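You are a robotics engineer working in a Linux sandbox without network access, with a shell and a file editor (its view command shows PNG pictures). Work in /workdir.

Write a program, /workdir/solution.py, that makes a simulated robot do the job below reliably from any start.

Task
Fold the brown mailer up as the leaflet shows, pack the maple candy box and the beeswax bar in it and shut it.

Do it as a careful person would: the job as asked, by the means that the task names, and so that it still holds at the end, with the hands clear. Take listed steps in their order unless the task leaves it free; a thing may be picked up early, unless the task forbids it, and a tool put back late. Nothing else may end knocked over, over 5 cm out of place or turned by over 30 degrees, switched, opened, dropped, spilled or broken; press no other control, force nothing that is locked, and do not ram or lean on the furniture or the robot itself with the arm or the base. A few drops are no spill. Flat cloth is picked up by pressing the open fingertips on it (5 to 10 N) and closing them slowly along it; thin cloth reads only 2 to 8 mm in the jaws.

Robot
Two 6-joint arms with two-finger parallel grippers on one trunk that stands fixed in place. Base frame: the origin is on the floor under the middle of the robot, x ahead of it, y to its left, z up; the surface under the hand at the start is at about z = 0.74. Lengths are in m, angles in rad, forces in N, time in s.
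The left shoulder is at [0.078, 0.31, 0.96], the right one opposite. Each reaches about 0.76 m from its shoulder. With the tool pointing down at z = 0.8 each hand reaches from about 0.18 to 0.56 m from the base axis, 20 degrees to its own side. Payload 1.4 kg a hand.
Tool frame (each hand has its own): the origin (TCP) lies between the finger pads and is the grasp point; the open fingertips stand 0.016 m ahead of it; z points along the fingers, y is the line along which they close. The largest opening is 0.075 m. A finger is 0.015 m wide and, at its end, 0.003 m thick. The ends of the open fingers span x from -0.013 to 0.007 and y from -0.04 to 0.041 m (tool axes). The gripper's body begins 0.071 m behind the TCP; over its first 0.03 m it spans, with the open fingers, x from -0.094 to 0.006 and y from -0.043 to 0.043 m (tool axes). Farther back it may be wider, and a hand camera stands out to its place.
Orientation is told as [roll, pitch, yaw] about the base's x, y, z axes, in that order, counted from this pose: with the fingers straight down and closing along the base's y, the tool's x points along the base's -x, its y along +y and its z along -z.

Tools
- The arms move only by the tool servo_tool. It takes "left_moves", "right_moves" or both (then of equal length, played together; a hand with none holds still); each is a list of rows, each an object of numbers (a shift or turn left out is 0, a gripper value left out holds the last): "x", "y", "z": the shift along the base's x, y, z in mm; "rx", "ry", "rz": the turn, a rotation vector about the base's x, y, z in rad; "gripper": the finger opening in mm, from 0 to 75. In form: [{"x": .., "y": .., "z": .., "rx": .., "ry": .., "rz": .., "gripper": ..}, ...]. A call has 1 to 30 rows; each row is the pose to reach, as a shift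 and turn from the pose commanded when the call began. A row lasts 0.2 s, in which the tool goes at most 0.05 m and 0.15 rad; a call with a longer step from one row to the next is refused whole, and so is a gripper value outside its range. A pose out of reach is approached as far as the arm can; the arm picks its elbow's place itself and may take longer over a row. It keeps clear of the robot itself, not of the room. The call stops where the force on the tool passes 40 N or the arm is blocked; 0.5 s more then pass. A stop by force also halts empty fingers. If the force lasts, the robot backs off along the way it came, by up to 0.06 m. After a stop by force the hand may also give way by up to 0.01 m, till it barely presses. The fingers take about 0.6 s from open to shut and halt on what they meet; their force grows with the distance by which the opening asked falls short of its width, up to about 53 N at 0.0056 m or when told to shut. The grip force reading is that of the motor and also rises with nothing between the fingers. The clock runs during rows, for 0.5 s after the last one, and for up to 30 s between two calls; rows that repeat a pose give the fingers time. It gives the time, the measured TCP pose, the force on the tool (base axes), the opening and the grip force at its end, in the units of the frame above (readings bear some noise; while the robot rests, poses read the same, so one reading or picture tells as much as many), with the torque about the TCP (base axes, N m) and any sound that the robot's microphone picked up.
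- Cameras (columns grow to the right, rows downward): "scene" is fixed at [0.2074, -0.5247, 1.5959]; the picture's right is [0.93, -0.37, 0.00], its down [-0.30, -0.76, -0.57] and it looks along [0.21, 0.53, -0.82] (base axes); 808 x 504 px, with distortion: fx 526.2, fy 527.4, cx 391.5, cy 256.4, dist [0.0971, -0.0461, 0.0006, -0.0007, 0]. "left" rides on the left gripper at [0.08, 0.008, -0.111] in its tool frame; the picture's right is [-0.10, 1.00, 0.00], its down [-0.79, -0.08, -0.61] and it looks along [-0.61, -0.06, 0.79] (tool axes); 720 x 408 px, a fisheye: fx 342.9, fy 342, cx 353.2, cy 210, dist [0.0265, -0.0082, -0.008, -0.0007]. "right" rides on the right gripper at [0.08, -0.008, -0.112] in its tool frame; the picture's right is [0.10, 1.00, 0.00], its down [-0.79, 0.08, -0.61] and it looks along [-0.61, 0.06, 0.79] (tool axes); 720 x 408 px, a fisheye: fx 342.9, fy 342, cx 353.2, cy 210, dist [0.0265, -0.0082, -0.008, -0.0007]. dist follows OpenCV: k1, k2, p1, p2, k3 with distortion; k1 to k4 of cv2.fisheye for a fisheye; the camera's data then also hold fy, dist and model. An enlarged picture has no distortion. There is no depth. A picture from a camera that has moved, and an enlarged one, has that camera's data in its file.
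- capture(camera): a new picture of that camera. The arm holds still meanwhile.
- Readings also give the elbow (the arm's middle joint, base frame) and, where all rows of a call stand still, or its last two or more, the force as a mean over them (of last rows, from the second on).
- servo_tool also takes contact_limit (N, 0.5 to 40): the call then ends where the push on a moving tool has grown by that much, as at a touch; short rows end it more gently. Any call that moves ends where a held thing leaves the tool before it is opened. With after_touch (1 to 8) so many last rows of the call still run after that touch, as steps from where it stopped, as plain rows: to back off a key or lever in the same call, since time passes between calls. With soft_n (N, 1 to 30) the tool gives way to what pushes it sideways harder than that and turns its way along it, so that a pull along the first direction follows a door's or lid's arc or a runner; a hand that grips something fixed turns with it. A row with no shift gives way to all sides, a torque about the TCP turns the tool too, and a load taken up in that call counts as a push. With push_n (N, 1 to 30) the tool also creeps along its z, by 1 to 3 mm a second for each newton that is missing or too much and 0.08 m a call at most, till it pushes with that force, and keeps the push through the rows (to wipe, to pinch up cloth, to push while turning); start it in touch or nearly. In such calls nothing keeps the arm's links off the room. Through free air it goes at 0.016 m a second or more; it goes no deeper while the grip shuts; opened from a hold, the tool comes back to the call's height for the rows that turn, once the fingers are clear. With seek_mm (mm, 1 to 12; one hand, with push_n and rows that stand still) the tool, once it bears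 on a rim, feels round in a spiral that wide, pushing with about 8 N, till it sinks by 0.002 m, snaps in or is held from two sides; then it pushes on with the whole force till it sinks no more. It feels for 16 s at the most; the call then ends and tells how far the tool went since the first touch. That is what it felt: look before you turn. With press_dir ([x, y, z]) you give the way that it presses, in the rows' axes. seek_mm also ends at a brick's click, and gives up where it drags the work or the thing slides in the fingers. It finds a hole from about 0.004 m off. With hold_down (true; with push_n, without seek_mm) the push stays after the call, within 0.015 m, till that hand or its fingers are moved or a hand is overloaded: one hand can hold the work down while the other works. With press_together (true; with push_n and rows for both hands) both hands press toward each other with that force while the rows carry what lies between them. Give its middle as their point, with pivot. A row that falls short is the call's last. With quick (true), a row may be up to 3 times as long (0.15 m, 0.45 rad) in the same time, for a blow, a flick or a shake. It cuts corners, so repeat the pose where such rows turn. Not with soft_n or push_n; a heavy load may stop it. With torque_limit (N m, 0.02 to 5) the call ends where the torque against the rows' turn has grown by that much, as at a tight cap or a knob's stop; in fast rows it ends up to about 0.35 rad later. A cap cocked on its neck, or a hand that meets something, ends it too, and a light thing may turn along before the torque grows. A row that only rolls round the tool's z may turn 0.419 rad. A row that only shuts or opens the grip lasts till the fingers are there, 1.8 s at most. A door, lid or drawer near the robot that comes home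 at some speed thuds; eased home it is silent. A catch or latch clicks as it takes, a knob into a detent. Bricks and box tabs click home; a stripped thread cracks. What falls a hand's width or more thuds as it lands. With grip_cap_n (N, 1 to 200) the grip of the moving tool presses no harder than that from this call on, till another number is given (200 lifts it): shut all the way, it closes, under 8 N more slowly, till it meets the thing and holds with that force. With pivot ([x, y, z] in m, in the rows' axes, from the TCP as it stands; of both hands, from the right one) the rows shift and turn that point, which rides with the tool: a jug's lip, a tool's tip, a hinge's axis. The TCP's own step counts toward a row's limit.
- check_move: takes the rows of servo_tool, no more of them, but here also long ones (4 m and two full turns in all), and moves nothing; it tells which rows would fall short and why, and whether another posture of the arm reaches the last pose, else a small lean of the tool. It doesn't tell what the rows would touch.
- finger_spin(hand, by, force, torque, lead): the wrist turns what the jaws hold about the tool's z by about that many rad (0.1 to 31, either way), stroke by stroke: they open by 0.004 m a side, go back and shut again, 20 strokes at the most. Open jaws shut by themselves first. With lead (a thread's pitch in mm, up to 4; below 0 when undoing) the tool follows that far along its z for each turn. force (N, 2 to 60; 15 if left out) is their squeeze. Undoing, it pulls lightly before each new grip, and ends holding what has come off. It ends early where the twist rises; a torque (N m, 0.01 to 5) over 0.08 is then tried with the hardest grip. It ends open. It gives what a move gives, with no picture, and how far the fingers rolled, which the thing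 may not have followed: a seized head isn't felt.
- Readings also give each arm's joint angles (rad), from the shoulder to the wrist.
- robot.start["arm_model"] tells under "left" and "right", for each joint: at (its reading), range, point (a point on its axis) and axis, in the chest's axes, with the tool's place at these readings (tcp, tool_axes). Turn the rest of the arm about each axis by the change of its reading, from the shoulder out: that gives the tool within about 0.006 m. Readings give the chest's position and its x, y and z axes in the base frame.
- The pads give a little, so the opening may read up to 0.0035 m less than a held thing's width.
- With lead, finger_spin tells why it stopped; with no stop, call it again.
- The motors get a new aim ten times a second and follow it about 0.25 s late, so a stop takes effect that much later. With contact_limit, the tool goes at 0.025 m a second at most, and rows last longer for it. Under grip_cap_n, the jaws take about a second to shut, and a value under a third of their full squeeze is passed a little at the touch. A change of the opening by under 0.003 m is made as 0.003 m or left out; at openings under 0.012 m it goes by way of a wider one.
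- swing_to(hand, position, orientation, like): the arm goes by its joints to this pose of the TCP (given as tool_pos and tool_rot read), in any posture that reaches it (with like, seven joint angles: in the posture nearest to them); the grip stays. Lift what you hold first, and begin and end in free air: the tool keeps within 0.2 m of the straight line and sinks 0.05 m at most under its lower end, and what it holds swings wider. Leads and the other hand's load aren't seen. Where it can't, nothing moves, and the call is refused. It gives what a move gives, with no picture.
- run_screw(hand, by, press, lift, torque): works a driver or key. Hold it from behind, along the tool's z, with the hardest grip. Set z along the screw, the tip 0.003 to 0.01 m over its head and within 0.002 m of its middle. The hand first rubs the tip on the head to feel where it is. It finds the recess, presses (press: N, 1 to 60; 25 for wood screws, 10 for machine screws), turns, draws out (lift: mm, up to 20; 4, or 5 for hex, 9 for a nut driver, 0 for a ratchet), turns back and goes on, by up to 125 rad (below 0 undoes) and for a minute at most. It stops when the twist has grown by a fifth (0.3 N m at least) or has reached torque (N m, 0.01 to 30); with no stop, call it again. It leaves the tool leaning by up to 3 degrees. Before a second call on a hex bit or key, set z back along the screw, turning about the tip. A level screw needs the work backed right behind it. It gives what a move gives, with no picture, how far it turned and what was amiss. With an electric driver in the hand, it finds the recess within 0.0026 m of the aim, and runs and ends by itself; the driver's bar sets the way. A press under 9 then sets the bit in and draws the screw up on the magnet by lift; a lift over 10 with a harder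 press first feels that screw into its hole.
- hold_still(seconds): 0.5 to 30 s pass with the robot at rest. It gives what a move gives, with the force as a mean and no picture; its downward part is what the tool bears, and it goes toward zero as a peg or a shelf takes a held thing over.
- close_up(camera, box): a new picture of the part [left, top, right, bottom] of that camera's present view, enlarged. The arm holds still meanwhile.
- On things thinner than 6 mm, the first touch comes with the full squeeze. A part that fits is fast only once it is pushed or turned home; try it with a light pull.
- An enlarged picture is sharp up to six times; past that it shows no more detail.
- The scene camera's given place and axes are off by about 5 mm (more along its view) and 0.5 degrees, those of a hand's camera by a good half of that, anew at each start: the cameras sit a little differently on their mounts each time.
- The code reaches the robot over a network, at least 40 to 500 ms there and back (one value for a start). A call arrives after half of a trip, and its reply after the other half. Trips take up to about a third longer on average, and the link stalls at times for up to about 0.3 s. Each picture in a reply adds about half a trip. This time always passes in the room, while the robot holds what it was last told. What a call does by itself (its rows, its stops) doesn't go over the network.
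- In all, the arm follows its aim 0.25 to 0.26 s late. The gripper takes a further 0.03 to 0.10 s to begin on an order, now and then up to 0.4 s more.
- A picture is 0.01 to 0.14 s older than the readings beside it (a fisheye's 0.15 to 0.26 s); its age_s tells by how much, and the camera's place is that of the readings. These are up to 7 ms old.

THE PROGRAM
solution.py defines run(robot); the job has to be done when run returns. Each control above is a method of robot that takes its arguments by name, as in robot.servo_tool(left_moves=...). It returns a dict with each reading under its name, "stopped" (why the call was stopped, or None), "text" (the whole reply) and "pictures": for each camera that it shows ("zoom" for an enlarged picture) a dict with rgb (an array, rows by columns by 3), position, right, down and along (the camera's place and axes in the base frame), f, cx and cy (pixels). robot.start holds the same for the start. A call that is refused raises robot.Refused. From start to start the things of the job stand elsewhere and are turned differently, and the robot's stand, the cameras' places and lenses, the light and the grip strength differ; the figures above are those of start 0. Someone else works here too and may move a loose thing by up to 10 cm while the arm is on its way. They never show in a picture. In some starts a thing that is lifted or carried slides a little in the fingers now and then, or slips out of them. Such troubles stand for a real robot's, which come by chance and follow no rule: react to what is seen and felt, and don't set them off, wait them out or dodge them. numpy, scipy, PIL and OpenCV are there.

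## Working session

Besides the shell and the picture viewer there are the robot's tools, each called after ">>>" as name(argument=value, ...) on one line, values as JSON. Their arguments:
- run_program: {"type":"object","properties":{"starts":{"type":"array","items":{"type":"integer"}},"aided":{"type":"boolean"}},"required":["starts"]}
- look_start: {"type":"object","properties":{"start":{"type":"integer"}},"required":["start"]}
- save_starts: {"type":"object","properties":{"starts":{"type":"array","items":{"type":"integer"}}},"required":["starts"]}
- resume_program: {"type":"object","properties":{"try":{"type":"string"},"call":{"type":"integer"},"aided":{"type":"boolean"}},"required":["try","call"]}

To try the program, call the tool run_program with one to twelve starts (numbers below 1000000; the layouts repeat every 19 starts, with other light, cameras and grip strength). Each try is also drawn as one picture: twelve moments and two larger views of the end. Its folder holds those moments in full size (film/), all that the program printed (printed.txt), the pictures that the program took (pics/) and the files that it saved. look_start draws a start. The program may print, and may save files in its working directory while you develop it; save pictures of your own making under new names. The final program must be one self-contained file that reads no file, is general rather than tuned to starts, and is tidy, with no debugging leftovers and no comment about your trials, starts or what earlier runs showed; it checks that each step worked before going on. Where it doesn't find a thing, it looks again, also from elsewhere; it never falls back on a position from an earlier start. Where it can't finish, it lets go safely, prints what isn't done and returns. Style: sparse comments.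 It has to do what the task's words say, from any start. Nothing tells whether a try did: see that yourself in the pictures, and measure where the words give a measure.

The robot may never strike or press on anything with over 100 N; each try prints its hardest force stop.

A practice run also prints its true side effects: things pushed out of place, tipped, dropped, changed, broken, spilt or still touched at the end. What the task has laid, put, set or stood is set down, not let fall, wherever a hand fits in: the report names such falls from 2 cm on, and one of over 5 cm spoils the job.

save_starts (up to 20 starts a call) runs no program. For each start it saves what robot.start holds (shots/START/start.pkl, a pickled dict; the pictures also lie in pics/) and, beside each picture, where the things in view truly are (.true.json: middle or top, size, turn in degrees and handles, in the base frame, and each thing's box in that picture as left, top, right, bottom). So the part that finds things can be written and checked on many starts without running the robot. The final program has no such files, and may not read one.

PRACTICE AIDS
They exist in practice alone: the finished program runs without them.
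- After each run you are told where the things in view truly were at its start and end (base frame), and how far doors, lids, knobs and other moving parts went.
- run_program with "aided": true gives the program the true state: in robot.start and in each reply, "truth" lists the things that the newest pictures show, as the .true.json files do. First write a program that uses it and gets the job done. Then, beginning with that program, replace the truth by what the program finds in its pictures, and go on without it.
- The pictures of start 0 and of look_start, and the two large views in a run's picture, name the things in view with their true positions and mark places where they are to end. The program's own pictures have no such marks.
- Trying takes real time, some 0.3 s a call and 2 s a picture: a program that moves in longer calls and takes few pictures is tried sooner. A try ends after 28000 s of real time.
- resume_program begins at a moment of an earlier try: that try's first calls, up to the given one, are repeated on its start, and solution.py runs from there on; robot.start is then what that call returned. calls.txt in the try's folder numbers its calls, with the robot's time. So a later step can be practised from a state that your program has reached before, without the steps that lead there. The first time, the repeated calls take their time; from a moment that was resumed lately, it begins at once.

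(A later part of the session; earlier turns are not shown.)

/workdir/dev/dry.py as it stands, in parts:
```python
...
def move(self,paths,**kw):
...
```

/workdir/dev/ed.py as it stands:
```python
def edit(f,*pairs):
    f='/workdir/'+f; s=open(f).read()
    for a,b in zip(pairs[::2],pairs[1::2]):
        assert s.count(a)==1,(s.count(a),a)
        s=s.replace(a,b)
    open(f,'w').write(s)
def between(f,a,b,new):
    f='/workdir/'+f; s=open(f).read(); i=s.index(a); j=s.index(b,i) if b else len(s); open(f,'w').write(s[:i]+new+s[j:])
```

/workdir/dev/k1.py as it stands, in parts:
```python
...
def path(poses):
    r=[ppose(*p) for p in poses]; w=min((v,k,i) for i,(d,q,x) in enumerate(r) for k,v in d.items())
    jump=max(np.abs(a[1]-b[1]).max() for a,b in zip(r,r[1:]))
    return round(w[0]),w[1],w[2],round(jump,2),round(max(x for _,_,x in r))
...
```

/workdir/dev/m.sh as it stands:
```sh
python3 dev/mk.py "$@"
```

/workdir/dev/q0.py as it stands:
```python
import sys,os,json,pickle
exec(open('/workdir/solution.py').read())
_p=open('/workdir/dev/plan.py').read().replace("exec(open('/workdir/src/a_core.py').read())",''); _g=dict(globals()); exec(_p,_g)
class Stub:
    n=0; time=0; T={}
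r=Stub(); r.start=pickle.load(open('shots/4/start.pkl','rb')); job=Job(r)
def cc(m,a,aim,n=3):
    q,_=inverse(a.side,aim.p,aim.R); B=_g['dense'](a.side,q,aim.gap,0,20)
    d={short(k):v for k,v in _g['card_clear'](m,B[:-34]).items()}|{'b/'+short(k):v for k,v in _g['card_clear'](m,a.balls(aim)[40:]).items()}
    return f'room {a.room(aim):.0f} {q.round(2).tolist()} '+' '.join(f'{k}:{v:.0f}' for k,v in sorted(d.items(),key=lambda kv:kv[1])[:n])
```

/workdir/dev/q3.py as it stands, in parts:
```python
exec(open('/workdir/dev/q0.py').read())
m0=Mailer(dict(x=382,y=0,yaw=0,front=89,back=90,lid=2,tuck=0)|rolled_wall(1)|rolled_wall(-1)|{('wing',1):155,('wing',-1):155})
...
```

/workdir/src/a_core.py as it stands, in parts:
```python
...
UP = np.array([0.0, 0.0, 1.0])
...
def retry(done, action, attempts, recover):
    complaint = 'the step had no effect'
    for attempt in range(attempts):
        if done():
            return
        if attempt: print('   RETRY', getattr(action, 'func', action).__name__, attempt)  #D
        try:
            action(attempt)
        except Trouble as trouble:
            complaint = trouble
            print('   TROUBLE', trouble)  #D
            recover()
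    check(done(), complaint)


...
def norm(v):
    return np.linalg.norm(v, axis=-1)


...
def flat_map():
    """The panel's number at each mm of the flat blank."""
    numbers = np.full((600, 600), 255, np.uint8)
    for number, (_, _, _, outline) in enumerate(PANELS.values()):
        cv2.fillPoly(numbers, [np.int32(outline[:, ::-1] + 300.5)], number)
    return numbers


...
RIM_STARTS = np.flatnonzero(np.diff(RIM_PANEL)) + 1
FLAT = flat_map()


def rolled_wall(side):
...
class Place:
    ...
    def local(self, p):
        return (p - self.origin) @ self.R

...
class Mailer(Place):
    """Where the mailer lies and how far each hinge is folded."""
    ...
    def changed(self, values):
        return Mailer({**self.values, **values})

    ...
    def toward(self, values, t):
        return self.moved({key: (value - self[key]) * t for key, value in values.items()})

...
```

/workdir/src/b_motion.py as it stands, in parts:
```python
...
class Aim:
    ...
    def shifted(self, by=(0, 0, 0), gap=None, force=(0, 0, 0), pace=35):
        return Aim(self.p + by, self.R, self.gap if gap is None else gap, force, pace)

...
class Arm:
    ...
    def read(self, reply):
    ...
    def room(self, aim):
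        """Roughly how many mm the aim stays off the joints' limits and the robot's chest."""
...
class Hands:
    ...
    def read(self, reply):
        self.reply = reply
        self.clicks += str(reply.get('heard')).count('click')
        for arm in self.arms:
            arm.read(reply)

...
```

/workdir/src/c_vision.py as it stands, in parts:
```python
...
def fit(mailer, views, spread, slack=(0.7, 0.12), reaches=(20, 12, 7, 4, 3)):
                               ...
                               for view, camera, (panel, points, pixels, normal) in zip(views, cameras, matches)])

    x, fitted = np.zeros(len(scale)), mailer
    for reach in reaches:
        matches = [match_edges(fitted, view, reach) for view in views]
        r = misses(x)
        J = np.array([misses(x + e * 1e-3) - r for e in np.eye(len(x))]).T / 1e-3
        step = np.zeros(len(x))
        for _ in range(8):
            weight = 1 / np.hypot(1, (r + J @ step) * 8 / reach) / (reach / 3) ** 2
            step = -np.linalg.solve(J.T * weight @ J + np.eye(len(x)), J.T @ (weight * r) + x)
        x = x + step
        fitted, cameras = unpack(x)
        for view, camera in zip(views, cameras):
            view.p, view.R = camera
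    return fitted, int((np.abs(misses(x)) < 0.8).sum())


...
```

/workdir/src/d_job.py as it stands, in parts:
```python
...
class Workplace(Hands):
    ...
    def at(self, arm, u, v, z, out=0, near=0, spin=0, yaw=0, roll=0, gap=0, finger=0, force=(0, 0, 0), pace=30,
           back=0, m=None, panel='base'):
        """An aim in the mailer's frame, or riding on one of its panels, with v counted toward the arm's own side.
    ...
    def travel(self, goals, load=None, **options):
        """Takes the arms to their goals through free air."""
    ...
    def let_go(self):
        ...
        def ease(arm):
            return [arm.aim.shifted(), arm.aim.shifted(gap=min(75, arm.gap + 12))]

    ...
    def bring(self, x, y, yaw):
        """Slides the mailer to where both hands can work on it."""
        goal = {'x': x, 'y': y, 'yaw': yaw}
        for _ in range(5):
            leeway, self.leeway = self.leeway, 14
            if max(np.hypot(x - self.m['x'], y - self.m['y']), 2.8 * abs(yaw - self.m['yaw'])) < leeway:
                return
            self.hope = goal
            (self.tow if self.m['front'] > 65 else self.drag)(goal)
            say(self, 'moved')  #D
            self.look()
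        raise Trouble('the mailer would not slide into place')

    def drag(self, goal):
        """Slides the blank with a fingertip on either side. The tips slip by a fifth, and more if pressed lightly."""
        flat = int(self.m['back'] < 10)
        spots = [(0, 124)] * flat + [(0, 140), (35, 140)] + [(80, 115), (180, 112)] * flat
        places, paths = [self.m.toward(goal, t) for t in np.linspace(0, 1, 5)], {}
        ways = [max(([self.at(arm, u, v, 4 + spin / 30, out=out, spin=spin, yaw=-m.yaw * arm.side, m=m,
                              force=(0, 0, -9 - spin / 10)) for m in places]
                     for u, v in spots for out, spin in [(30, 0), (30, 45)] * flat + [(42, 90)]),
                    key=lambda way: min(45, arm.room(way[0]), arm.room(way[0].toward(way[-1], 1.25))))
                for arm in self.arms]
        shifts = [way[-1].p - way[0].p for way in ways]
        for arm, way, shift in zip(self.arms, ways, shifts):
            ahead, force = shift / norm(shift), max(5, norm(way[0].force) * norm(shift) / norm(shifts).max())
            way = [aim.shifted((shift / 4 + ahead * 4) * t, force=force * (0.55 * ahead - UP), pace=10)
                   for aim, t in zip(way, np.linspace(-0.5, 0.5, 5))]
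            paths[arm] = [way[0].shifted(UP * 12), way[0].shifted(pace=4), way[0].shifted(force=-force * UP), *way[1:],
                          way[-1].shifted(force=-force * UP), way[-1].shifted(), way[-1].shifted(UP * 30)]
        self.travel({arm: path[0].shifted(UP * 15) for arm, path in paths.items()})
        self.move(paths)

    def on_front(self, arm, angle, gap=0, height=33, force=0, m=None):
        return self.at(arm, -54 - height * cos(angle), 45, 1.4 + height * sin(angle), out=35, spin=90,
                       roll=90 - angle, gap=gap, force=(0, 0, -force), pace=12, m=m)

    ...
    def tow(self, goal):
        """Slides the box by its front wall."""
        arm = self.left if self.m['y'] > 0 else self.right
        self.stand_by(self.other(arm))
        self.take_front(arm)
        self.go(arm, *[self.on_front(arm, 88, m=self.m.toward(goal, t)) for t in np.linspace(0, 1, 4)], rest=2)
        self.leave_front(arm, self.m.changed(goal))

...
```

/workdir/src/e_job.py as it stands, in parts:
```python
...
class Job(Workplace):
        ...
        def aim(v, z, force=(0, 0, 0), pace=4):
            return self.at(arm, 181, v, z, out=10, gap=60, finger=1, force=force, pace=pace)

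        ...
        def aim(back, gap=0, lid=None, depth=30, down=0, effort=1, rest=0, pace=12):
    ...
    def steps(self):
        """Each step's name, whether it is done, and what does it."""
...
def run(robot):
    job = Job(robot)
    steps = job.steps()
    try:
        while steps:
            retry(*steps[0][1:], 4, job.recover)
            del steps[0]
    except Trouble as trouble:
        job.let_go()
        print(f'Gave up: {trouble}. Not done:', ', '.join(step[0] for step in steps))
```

```bash
cd /workdir && cat > /tmp/e4.py <<'E'
exec(open('dev/ed.py').read())
s=open('src/d_job.py').read()
a=s.index("    def drag(self, goal):"); b=s.index("    def on_front(")
s=s[:a]+'''    def stroke(self, arm, goal, share):
        """A fingertip's best path for sliding the blank that share of its way, and how much room the arm has on it.

        The tip slips on the card, so it goes a third farther and needs card ahead of it."""
        flat = int(self.m['back'] < 10)
        spots = [(u, v) for u in (0, 20, -20, 40, -40) for v in (124, 140)[1 - flat:]] + [(80, 112), (175, 108)] * flat
        places, ways = [self.m.toward(goal, t) for t in np.linspace(0, 1.35 * share, 5)], []
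        for (u, v), (out, spin) in itertools.product(spots, [(30, 0), (30, 45)] * flat + [(42, 90)]):
            way = [self.at(arm, u, v, 4 + spin / 30, out=out, spin=spin, yaw=-m.yaw * arm.side, m=m) for m in places]
            u, v, _ = self.m.local(np.linspace(way[0].p, way[0].toward(way[-1], 0.65).p, 9)).astype(int).T
            off_card = ~SOLID[np.clip(u + 300, 0, 599), np.clip(v + 300, 0, 599)] | (np.abs(u) > 50) & (not flat)
            ways.append((min(45, arm.room(way[0]) + 15, arm.room(way[-1])) - 100 * off_card.mean(), way))
        return max(ways, key=lambda found: found[0])

    def drag(self, goal):
        """Slides the blank toward the goal with a fingertip on either side."""
        plans = {share: [self.stroke(arm, goal, share) for arm in self.arms] for share in (1, 0.7, 0.5, 0.3)}
        share = max(plans, key=lambda share: 20 * share + min(room for room, _ in plans[share]))
        shifts, paths = [way[-1].p - way[0].p for _, way in plans[share]], {}
        print('   drag', share, [(round(r), self.m.local(w[0].p).round().tolist()) for r, w in plans[share]], norm(shifts))  #D
        for arm, (_, way), shift in zip(self.arms, plans[share], shifts):
            force = max(5, 10 * norm(shift) / norm(shifts).max())
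            paths[arm] = [way[0].shifted(UP * 12), way[0].shifted(pace=4), way[0].shifted(force=-force * UP),
                          *[aim.shifted(force=force * (0.55 * shift / norm(shift) - UP), pace=10) for aim in way[1:]],
                          way[-1].shifted(force=-force * UP), way[-1].shifted(), way[-1].shifted(UP * 30)]
        self.hope = {key: self.m.toward(goal, share)[key] for key in goal}
        self.travel({arm: path[0].shifted(UP * 15) for arm, path in paths.items()})
        self.move(paths)

'''+s[b:]
open('src/d_job.py','w').write(s)
edit('src/d_job.py',"        for _ in range(5):\n            leeway","        for _ in range(8):\n            leeway",
"            self.hope = goal\n            (self.tow","            (self.tow",
"""        arm = self.left if self.m['y'] > 0 else self.right
        self.stand_by""","""        arm, self.hope = self.left if self.m['y'] > 0 else self.right, goal
        self.stand_by""",
"return [arm.aim.shifted(), arm.aim.shifted(gap=min(75, arm.gap + 12))]","return [arm.aim.shifted()] * 5 + [arm.aim.shifted(gap=min(75, arm.gap + 12))]")
edit('src/a_core.py',"FLAT = flat_map()\n","FLAT = flat_map()\nSOLID = cv2.erode(cv2.dilate(np.uint8(FLAT < 255), np.ones((5, 5))), np.ones((15, 15))) > 0\n",
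"            action(attempt)","            action(min(attempt, 3))")
edit('src/e_job.py',"retry(*steps[0][1:], 4, job.recover)","retry(*steps[0][1:], 6, job.recover)")
E
python3 /tmp/e4.py; TRIES=4 dev/m.sh front; cat > dev/q4.py <<'E'
exec(open('/workdir/dev/q0.py').read())
import time
job.travel=lambda *a,**k:0; job.move=lambda *a,**k:0
for st,goal,extra in [((419,20,18),(325,10,-17),{}),((243,-47,-30),(290,10,-17),{}),((265,17,1),(290,10,-17),{}),((370,-143,-12),(325,10,-17),{}),((346,96,28),(325,10,-17),{}),((301,-56,24),(300,10,-17),{}),((441,98,-4),(325,10,-17),{}),((255,2,-23),(290,10,-17),{}),((282,-75,14),(290,10,-17),{}),((283,13,-17),(385,0,0),dict(back=81,lid=-29)),((328,13,-19),(385,0,0),dict(back=81,lid=-29))]:
    job.m=Mailer(dict(zip(('x','y','yaw'),st))|extra); g=dict(zip(('x','y','yaw'),goal)); print(st); t=time.time()
    for i in range(5):
        job.drag(g); job.m=job.m.changed(job.hope)
        if abs(job.m['x']-goal[0])<.01: break
print(time.time()-t)
E
python3 dev/q4.py
```

```text
(419, 20, 18)
   drag 1 [(45, [-0.0, 124.0, 4.0]), (45, [80.0, -112.0, 7.0])] [ 36.4 232.8]
(243, -47, -30)
   drag 1 [(45, [0.0, 124.0, 6.0]), (45, [175.0, -108.0, 4.0])] [ 94.9 161.4]
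(265, 17, 1)
   drag 1 [(45, [0.0, 124.0, 7.0]), (45, [40.0, -124.0, 7.0])] [87.2 26.1]
(370, -143, -12)
   drag 0.7 [(45, [0.0, 124.0, 4.0]), (45, [-0.0, -124.0, 7.0])] [145.7 156.2]
   drag 1 [(45, [0.0, 124.0, 4.0]), (45, [-0.0, -124.0, 7.0])] [62.3 67.1]
(346, 96, 28)
   drag 0.7 [(45, [-0.0, 124.0, 6.0]), (45, [80.0, -112.0, 4.0])] [ 99.1 175.5]
   drag 1 [(45, [0.0, 124.0, 4.0]), (45, [-0.0, -124.0, 7.0])] [52.7 53.7]
(301, -56, 24)
   drag 1 [(45, [175.0, 108.0, 4.0]), (45, [80.0, -112.0, 6.0])] [118.9 112. ]
(441, 98, -4)
   drag 1 [(45, [0.0, 124.0, 4.0]), (45, [80.0, -112.0, 6.0])] [174.6 237.5]
(255, 2, -23)
   drag 1 [(45, [0.0, 124.0, 6.0]), (45, [175.0, -108.0, 4.0])] [34.8 75.6]
(282, -75, 14)
   drag 0.3 [(45, [20.0, 124.0, 7.0]), (45, [-0.0, -124.0, 7.0])] [45.6 38.8]
   drag 1 [(45, [175.0, 108.0, 4.0]), (45, [40.0, -124.0, 7.0])] [48.9 91.7]
(283, 13, -17)
   drag 0.3 [(45, [-0.0, 140.0, 7.0]), (31, [-0.0, -140.0, 7.0])] [25.  58.4]
   drag 0.7 [(45, [-0.0, 140.0, 7.0]), (45, [-20.0, -140.0, 7.0])] [40.6 95.6]
   drag 1 [(45, [-0.0, 140.0, 7.0]), (45, [0.0, -140.0, 7.0])] [17.5 40.9]
(328, 13, -19)
   drag 0.7 [(45, [-0.0, 140.0, 7.0]), (45, [-20.0, -140.0, 7.0])] [11.8 99.3]
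   drag 1 [(45, [-0.0, 140.0, 7.0]), (45, [0.0, -140.0, 7.0])] [ 6.3 42.3]
0.25768065452575684
```

```bash
cd /workdir && cat dev/m.sh && wc -l src/*.py solution.py && cat src/d_job.py
```

```text
python3 dev/mk.py "$@"
   288 src/a_core.py
   198 src/b_motion.py
   262 src/c_vision.py
   272 src/d_job.py
   604 src/e_job.py
  1734 solution.py
  3358 total


# ---------------------------------------------------------------- knowing the table and getting about

SURVEY = [(330, 200, 200, 0, 0, 45), (305, 140, 190, 10, -15, 0), (400, 250, 170, 0, 10, 100),
          (450, 150, 90, 25, 15, 80), (340, 300, 110, 0, -5, 75), (290, 150, 75, 30, -15, 50),
          (330, 90, 90, 55, -10, 10), (350, 100, 130, 35, -10, -25), (400, 80, 70, 45, 10, 60),
          (310, 130, 70, 30, 0, 110), (380, 200, 70, 5, 10, 70), (350, 170, 150, 15, 0, 90)]
SEARCH = [(380, 330, 170, 0, 0, 0), (360, 250, 190, 0, 0, -45), (420, 400, 170, 0, 0, 60), (330, 330, 160, 0, -15, 0)]
ROOM = Place(0, 0, 0)


class Workplace(Hands):
    """The hands, and what is known of the table: m is the mailer, seen its last measure, hope what is to change."""

    def __init__(self, robot):
        super().__init__(robot)
        self.items = [Item('maple candy box', (92, 54, 18), (0, 8)), Item('beeswax bar', (86, 40, 17), (1.8, -2.7))]
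        self.m = self.seen = self.far = None
        self.hope, self.leeway, self.bare = {}, 14, np.zeros(GRID.shape[:2], bool)

    def at(self, arm, u, v, z, out=0, near=0, spin=0, yaw=0, roll=0, gap=0, finger=0, force=(0, 0, 0), pace=30,
           back=0, m=None, panel='base'):
        """An aim in the mailer's frame, or riding on one of its panels, with v counted toward the arm's own side.

        The hand leans out to that side and near to the robot; finger picks the pad that goes to the point."""
        (axes, origin), side = (m or self.m).frames()[panel], arm.side
        R = axes @ Ry(-roll) @ Rz(yaw * side) @ Rx(-out * side) @ Ry(-near) @ Rz(-spin * side) @ DOWN
        return Aim(origin + axes @ [u, v * side, z] - R[:, 1] * side * finger * gap / 2, R, gap,
                   axes @ (np.array(force) * [1, side, 1]), pace, back)

    def where(self, arm, finger=0):
        return self.m.local(arm.p + arm.R[:, 1] * arm.side * finger * arm.gap / 2) * [1, arm.side, 1]

    def route(self, arm, goal, obstacles, load=0):
        """The shortest of some detours that keeps clear of the obstacles and within reach."""
        def state(aim):
            balls = arm.balls(aim)
            x, _, z, radius = balls.T
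            return balls[:, :3], np.array([room_between(np.r_[balls, [[*aim.p, load]]], obstacles), arm.room(aim) - 5,
                                           (z - radius).min() - TABLE + 8,
                                           (self.far + 0.25 * (z - TABLE) - x - radius).min()])

        start = arm.aim.shifted()
        ends = [state(start), state(goal)]

        @functools.cache
        def cost(a, b):
            steps, total = a.steps_to(b, 25, 0.15), 0
            for t in np.linspace(0, 1, int(steps) + 2)[1:]:
                points, rooms = state(a.toward(b, t))
                wanted = np.min([end_rooms + 0.2 * norm(points - end).max() for end, end_rooms in ends], 0)
                total += (np.maximum(np.minimum(wanted, 28) - rooms, 0) ** 2).sum() / 25
            return total + steps

        def detours(aim):
            back, out = -aim.R[:, 2], np.array([0, arm.side, 0])
            return [aim] + [aim.shifted(by, pace=28) for by in (
                back * 45, back * 100, UP * 45, UP * 95, UP * 45 + out * 70, UP * 20 + out * 150)]

        best, way = np.inf, None
        for least, a, b in sorted(((cost(start, a) + a.steps_to(b, 25, 0.15) + cost(b, goal), a, b) for a, b in
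                                   itertools.product(detours(start), detours(goal))), key=lambda row: row[0]):
            if least < best and cost(start, a) + cost(a, b) + cost(b, goal) < best:
                best, way = cost(start, a) + cost(a, b) + cost(b, goal), [start, a, b.shifted(pace=28), goal]
                bad = best - least  #D
        if bad > 25: print(f'   route {arm.name} bad {bad:.0f}', ends[0][1], ends[1][1])  #D
        return way

    def travel(self, goals, load=None, **options):
        """Takes the arms to their goals through free air."""
        things = [self.m.balls()] + [item.balls() for item in self.items if item.place and item is not load]
        paths = {}
        for arm, goal in goals.items():
            other = self.other(arm)
            obstacles = np.concatenate([*things, other.balls(goals.get(other, other.aim))])
            paths[arm] = self.route(arm, goal.shifted(pace=22), obstacles, 45 if load else 0)
        self.move(paths, carrying=bool(load), **options)

    def lift(self, arm, by=25):
        self.go(arm, arm.aim.shifted(), arm.aim.shifted(UP * by, pace=15))

    def let_go(self):
        """Eases off wherever the hands have got to, opens them and draws them back."""
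        def ease(arm):
            return [arm.aim.shifted()] * 5 + [arm.aim.shifted(gap=min(75, arm.gap + 12))]

        def withdraw(arm):
            ways = [arm.aim.shifted(UP * up - arm.aim.R[:, 2] * back, pace=15)
                    for back, up in ((70, 15), (40, 40), (0, 50), (0, 0))]
            return [max(ways, key=lambda aim: min(25, arm.room(aim)))]

        for path, arms, cap in ((ease, self.arms, 10), (withdraw, self.arms[:1], 200), (withdraw, self.arms[1:], 200)):
            for arm in arms:
                arm.take_over(arm.sent)
            with contextlib.suppress(Trouble):
                self.move({arm: path(arm) for arm in arms}, rest=2, grip_cap_n=cap)

    def view(self, arm):
        reply = self.call('capture', camera=arm.name)
        view = View(reply['pictures'][arm.name], arm.camera(arm.motors, arm.torque, arm.trim))
        view.arms = np.concatenate([arm_balls(each.side, each.q, each.gap) for each in self.arms])  #D
        dev_view(self, arm, view)  #D
        return view

    def pose_both(self, *posture, middle=0):
        self.move({arm: [self.at(arm, *posture, gap=75, m=Place(0, middle, 0))] for arm in self.arms}, rest=2)

    def find_mailer(self, attempt):
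        self.pose_both(300 + 30 * attempt, 400 + 30 * attempt, 200)
        scene = View(self.call('capture', camera='scene')['pictures']['scene'])
        self.pose_both(330, 200 + 20 * attempt, 200, 0, 0, 70)
        self.m = find_blank([scene, *map(self.view, self.arms)])
        m, count = fit(self.m, [scene], {'x': 30, 'y': 30, 'yaw': 10})
        print('blank', np.array([[each[k] for k in ('x', 'y', 'yaw')] for each in (self.m, m)]).ravel(), count)  #D
        if count > 80:
            self.m = m
        self.calibrate([6, 6, 0.4] if count > 80 else [25, 25, 5])
        self.survey()

    def calibrate(self, spread):
        """Finds both arms' trims, and the blank's place within that spread, from pictures of the flat blank."""
        shots = []
        for number, posture in enumerate(SURVEY):
            self.pose_both(*posture, middle=np.clip(0.4 * self.m['y'], -50, 50) + (0, 70, -70)[number % 3])
            for arm in self.arms:
                view = self.view(arm)
                if fit(self.m, [view], {}, (25, 5), (50, 40, 30, 30, 20, 14, 10, 6, 3, 3))[1] > 150:
                    shots.append((arm, arm.motors, arm.torque, self.m.local(view.p), self.m.R.T @ view.R))

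        def unpack(x):
            trims = dict(zip(self.arms, USUAL_TRIM + x[3:].reshape(2, -1) * TRIM_SPREAD))
            return trims, self.m.changed({k: self.m[k] + d for k, d in zip(('x', 'y', 'yaw'), x[:3] * spread)})

        def misses(x):
            trims, m = unpack(x)
            rows = [x]
            for arm, motors, torque, p_seen, R_seen in shots:
                p, R = arm.camera(motors, torque, trims[arm])
                rows += [(m.local(p + R[:, 2] * 150) - p_seen - R_seen[:, 2] * 150) / 0.7,
                         np.degrees(turn_of(m.R.T @ R @ R_seen.T)) / 0.12]
            return np.concatenate(rows)

        solution = least_squares(misses, np.zeros(3 + 2 * len(USUAL_TRIM)), loss='soft_l1', f_scale=2, ftol=1e-3)
        print('cal', len(shots), np.sqrt(np.mean(solution.fun ** 2)).round(2), np.abs(solution.fun).mean().round(2))  #D
        check(len(shots) >= 16 and np.abs(solution.fun).mean() < 1.5, 'the pictures of the blank disagree')
        trims, self.m = unpack(solution.x)
        self.seen = self.m
        for arm in self.arms:
            arm.trim = trims[arm]
            arm.read(self.reply)
            arm.take_over(arm.sent)
        gauge(self)  #D

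    def survey(self):
        """Maps the bare table and finds the items."""
        errors = {item: 3.5 for item in self.items}
        for number, posture in enumerate([(350, 110, 150, 0, 10, 0)] + SEARCH):
            if number > 1 and max(errors.values()) < 3:
                break
            self.pose_both(*posture)
            for view in map(self.view, self.arms):
                self.bare |= sample(view.warmth, view.pixels(GRID)) < -0.1
                for item in self.items:
                    error, place = find_item(item, view)
                    if error < errors[item]:
                        errors[item], item.place = error, place
        bare = cv2.morphologyEx(self.bare.astype(np.uint8), cv2.MORPH_OPEN, np.ones((3, 3)))
        for thing in [self.m] + [item for item in self.items if item.place]:
            cells = cv2.convexHull(np.int32((thing.balls()[:, :3] - GRID[0, 0])[:, 1::-1] / CELL))
            cv2.fillConvexPoly(bare, cells, 1)
        self.bare = cv2.morphologyEx(bare, cv2.MORPH_CLOSE, np.ones((11, 11))) > 0
        ahead = (GRID[..., 0] > 500) & (np.abs(GRID[..., 1] + 50) < 100)
        self.far = GRID[ahead & ~self.bare][:, 0].min(initial=900)
        print('far', self.far, [round(e, 1) for e in errors.values()]); cv2.imwrite('bare.png', self.bare * np.uint8(255))  #D

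    def look(self):
        """Measures the mailer anew from both sides, and returns the views from above."""
        hope, self.hope = self.hope, {}
        self.m = self.seen.changed(hope)
        for aside in (0, 30, -25):
            over, views = Place(np.clip(self.m['x'] + 60 * cos(self.m['back']), 370, 470) + abs(aside),
                                np.clip(self.m['y'] + aside, -120, 120), np.clip(self.m['yaw'], -10, 10)), []
            for posture in ((-42, 130, 275, 9, 18, 90), (10, 190, 140, 33, 0, 90)):
                self.travel({arm: self.at(arm, *posture, gap=75, m=over) for arm in self.arms}, rest=2)
                views += map(self.view, self.arms)
            kept = [keep(view) for view in views]  #D
            self.m, misfit = measure(self.seen, hope, views, self.bare)
            for side in filter(self.m.rolled, (LEFT, RIGHT)):
                self.m = self.m.changed(rolled_wall(side))
            dev_look(self, kept, hope, misfit)  #D
            if misfit < 5000:
                self.seen = self.m
                return views[:2]
        raise Trouble('the mailer has no shape that can be made out')

    def bring(self, x, y, yaw):
        """Slides the mailer to where both hands can work on it."""
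        goal = {'x': x, 'y': y, 'yaw': yaw}
        for _ in range(8):
            leeway, self.leeway = self.leeway, 14
            if max(np.hypot(x - self.m['x'], y - self.m['y']), 2.8 * abs(yaw - self.m['yaw'])) < leeway:
                return
            (self.tow if self.m['front'] > 65 else self.drag)(goal)
            say(self, 'moved')  #D
            self.look()
        raise Trouble('the mailer would not slide into place')

    def stroke(self, arm, goal, share):
        """A fingertip's best path for sliding the blank that share of its way, and how much room the arm has on it.

        The tip slips on the card, so it goes a third farther and needs card ahead of it."""
        flat = int(self.m['back'] < 10)
        spots = [(u, v) for u in (0, 20, -20, 40, -40) for v in (124, 140)[1 - flat:]] + [(80, 112), (175, 108)] * flat
        places, ways = [self.m.toward(goal, t) for t in np.linspace(0, 1.35 * share, 5)], []
        for (u, v), (out, spin) in itertools.product(spots, [(30, 0), (30, 45)] * flat + [(42, 90)]):
            way = [self.at(arm, u, v, 4 + spin / 30, out=out, spin=spin, yaw=-m.yaw * arm.side, m=m) for m in places]
            u, v, _ = self.m.local(np.linspace(way[0].p, way[0].toward(way[-1], 0.65).p, 9)).astype(int).T
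            off_card = ~SOLID[np.clip(u + 300, 0, 599), np.clip(v + 300, 0, 599)] | (np.abs(u) > 50) & (not flat)
            ways.append((min(45, arm.room(way[0]) + 15, arm.room(way[-1])) - 100 * off_card.mean(), way))
        return max(ways, key=lambda found: found[0])

    def drag(self, goal):
        """Slides the blank toward the goal with a fingertip on either side."""
        plans = {share: [self.stroke(arm, goal, share) for arm in self.arms] for share in (1, 0.7, 0.5, 0.3)}
        share = max(plans, key=lambda share: 20 * share + min(room for room, _ in plans[share]))
        shifts, paths = [way[-1].p - way[0].p for _, way in plans[share]], {}
        print('   drag', share, [(round(r), self.m.local(w[0].p).round().tolist()) for r, w in plans[share]], norm(shifts))  #D
        for arm, (_, way), shift in zip(self.arms, plans[share], shifts):
            force = max(5, 10 * norm(shift) / norm(shifts).max())
            paths[arm] = [way[0].shifted(UP * 12), way[0].shifted(pace=4), way[0].shifted(force=-force * UP),
                          *[aim.shifted(force=force * (0.55 * shift / norm(shift) - UP), pace=10) for aim in way[1:]],
                          way[-1].shifted(force=-force * UP), way[-1].shifted(), way[-1].shifted(UP * 30)]
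        self.hope = {key: self.m.toward(goal, share)[key] for key in goal}
        self.travel({arm: path[0].shifted(UP * 15) for arm, path in paths.items()})
        self.move(paths)

    def on_front(self, arm, angle, gap=0, height=33, force=0, m=None):
        return self.at(arm, -54 - height * cos(angle), 45, 1.4 + height * sin(angle), out=35, spin=90,
                       roll=90 - angle, gap=gap, force=(0, 0, -force), pace=12, m=m)

    def take_front(self, arm):
        angle = self.m['front']
        self.travel({arm: self.on_front(arm, angle, 44, 88)})
        self.go(arm, self.on_front(arm, angle, 44), self.on_front(arm, angle), rest=3)
        say(self, 'take front', arm)  #D
        check(arm.has_card(), 'the fingers missed the front wall')

    def leave_front(self, arm, m=None):
        self.go(arm, self.on_front(arm, 88, m=m), self.on_front(arm, 88, 36, m=m), self.on_front(arm, 88, 36, 88, m=m))

    def tow(self, goal):
        """Slides the box by its front wall."""
        arm, self.hope = self.left if self.m['y'] > 0 else self.right, goal
        self.stand_by(self.other(arm))
        self.take_front(arm)
        self.go(arm, *[self.on_front(arm, 88, m=self.m.toward(goal, t)) for t in np.linspace(0, 1, 4)], rest=2)
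        self.leave_front(arm, self.m.changed(goal))

    def stand_by(self, arm):
        self.travel({arm: self.at(arm, -10, 210, 110, out=25, spin=80, gap=75)})

    def bear(self, arm, aim, force):
        """Comes down on the aim from its own side and keeps pressing."""
        self.travel({arm: aim.shifted(self.m.R @ [0, 15 * arm.side, 25])})
        self.go(arm, aim.shifted(UP * 10, pace=10), aim.shifted(pace=4), aim.shifted(force=-UP * force))
        say(self, 'hold', arm)  #D
        check(norm(arm.p - aim.p) < 20, 'the holding hand slid off')

    def press(self, arm, u, v, force, yaw=0, gap=70, out=40):
        """Holds a flat panel down."""
        self.bear(arm, self.at(arm, u, v, 5, out=out, spin=90, yaw=yaw, gap=gap), force)
```

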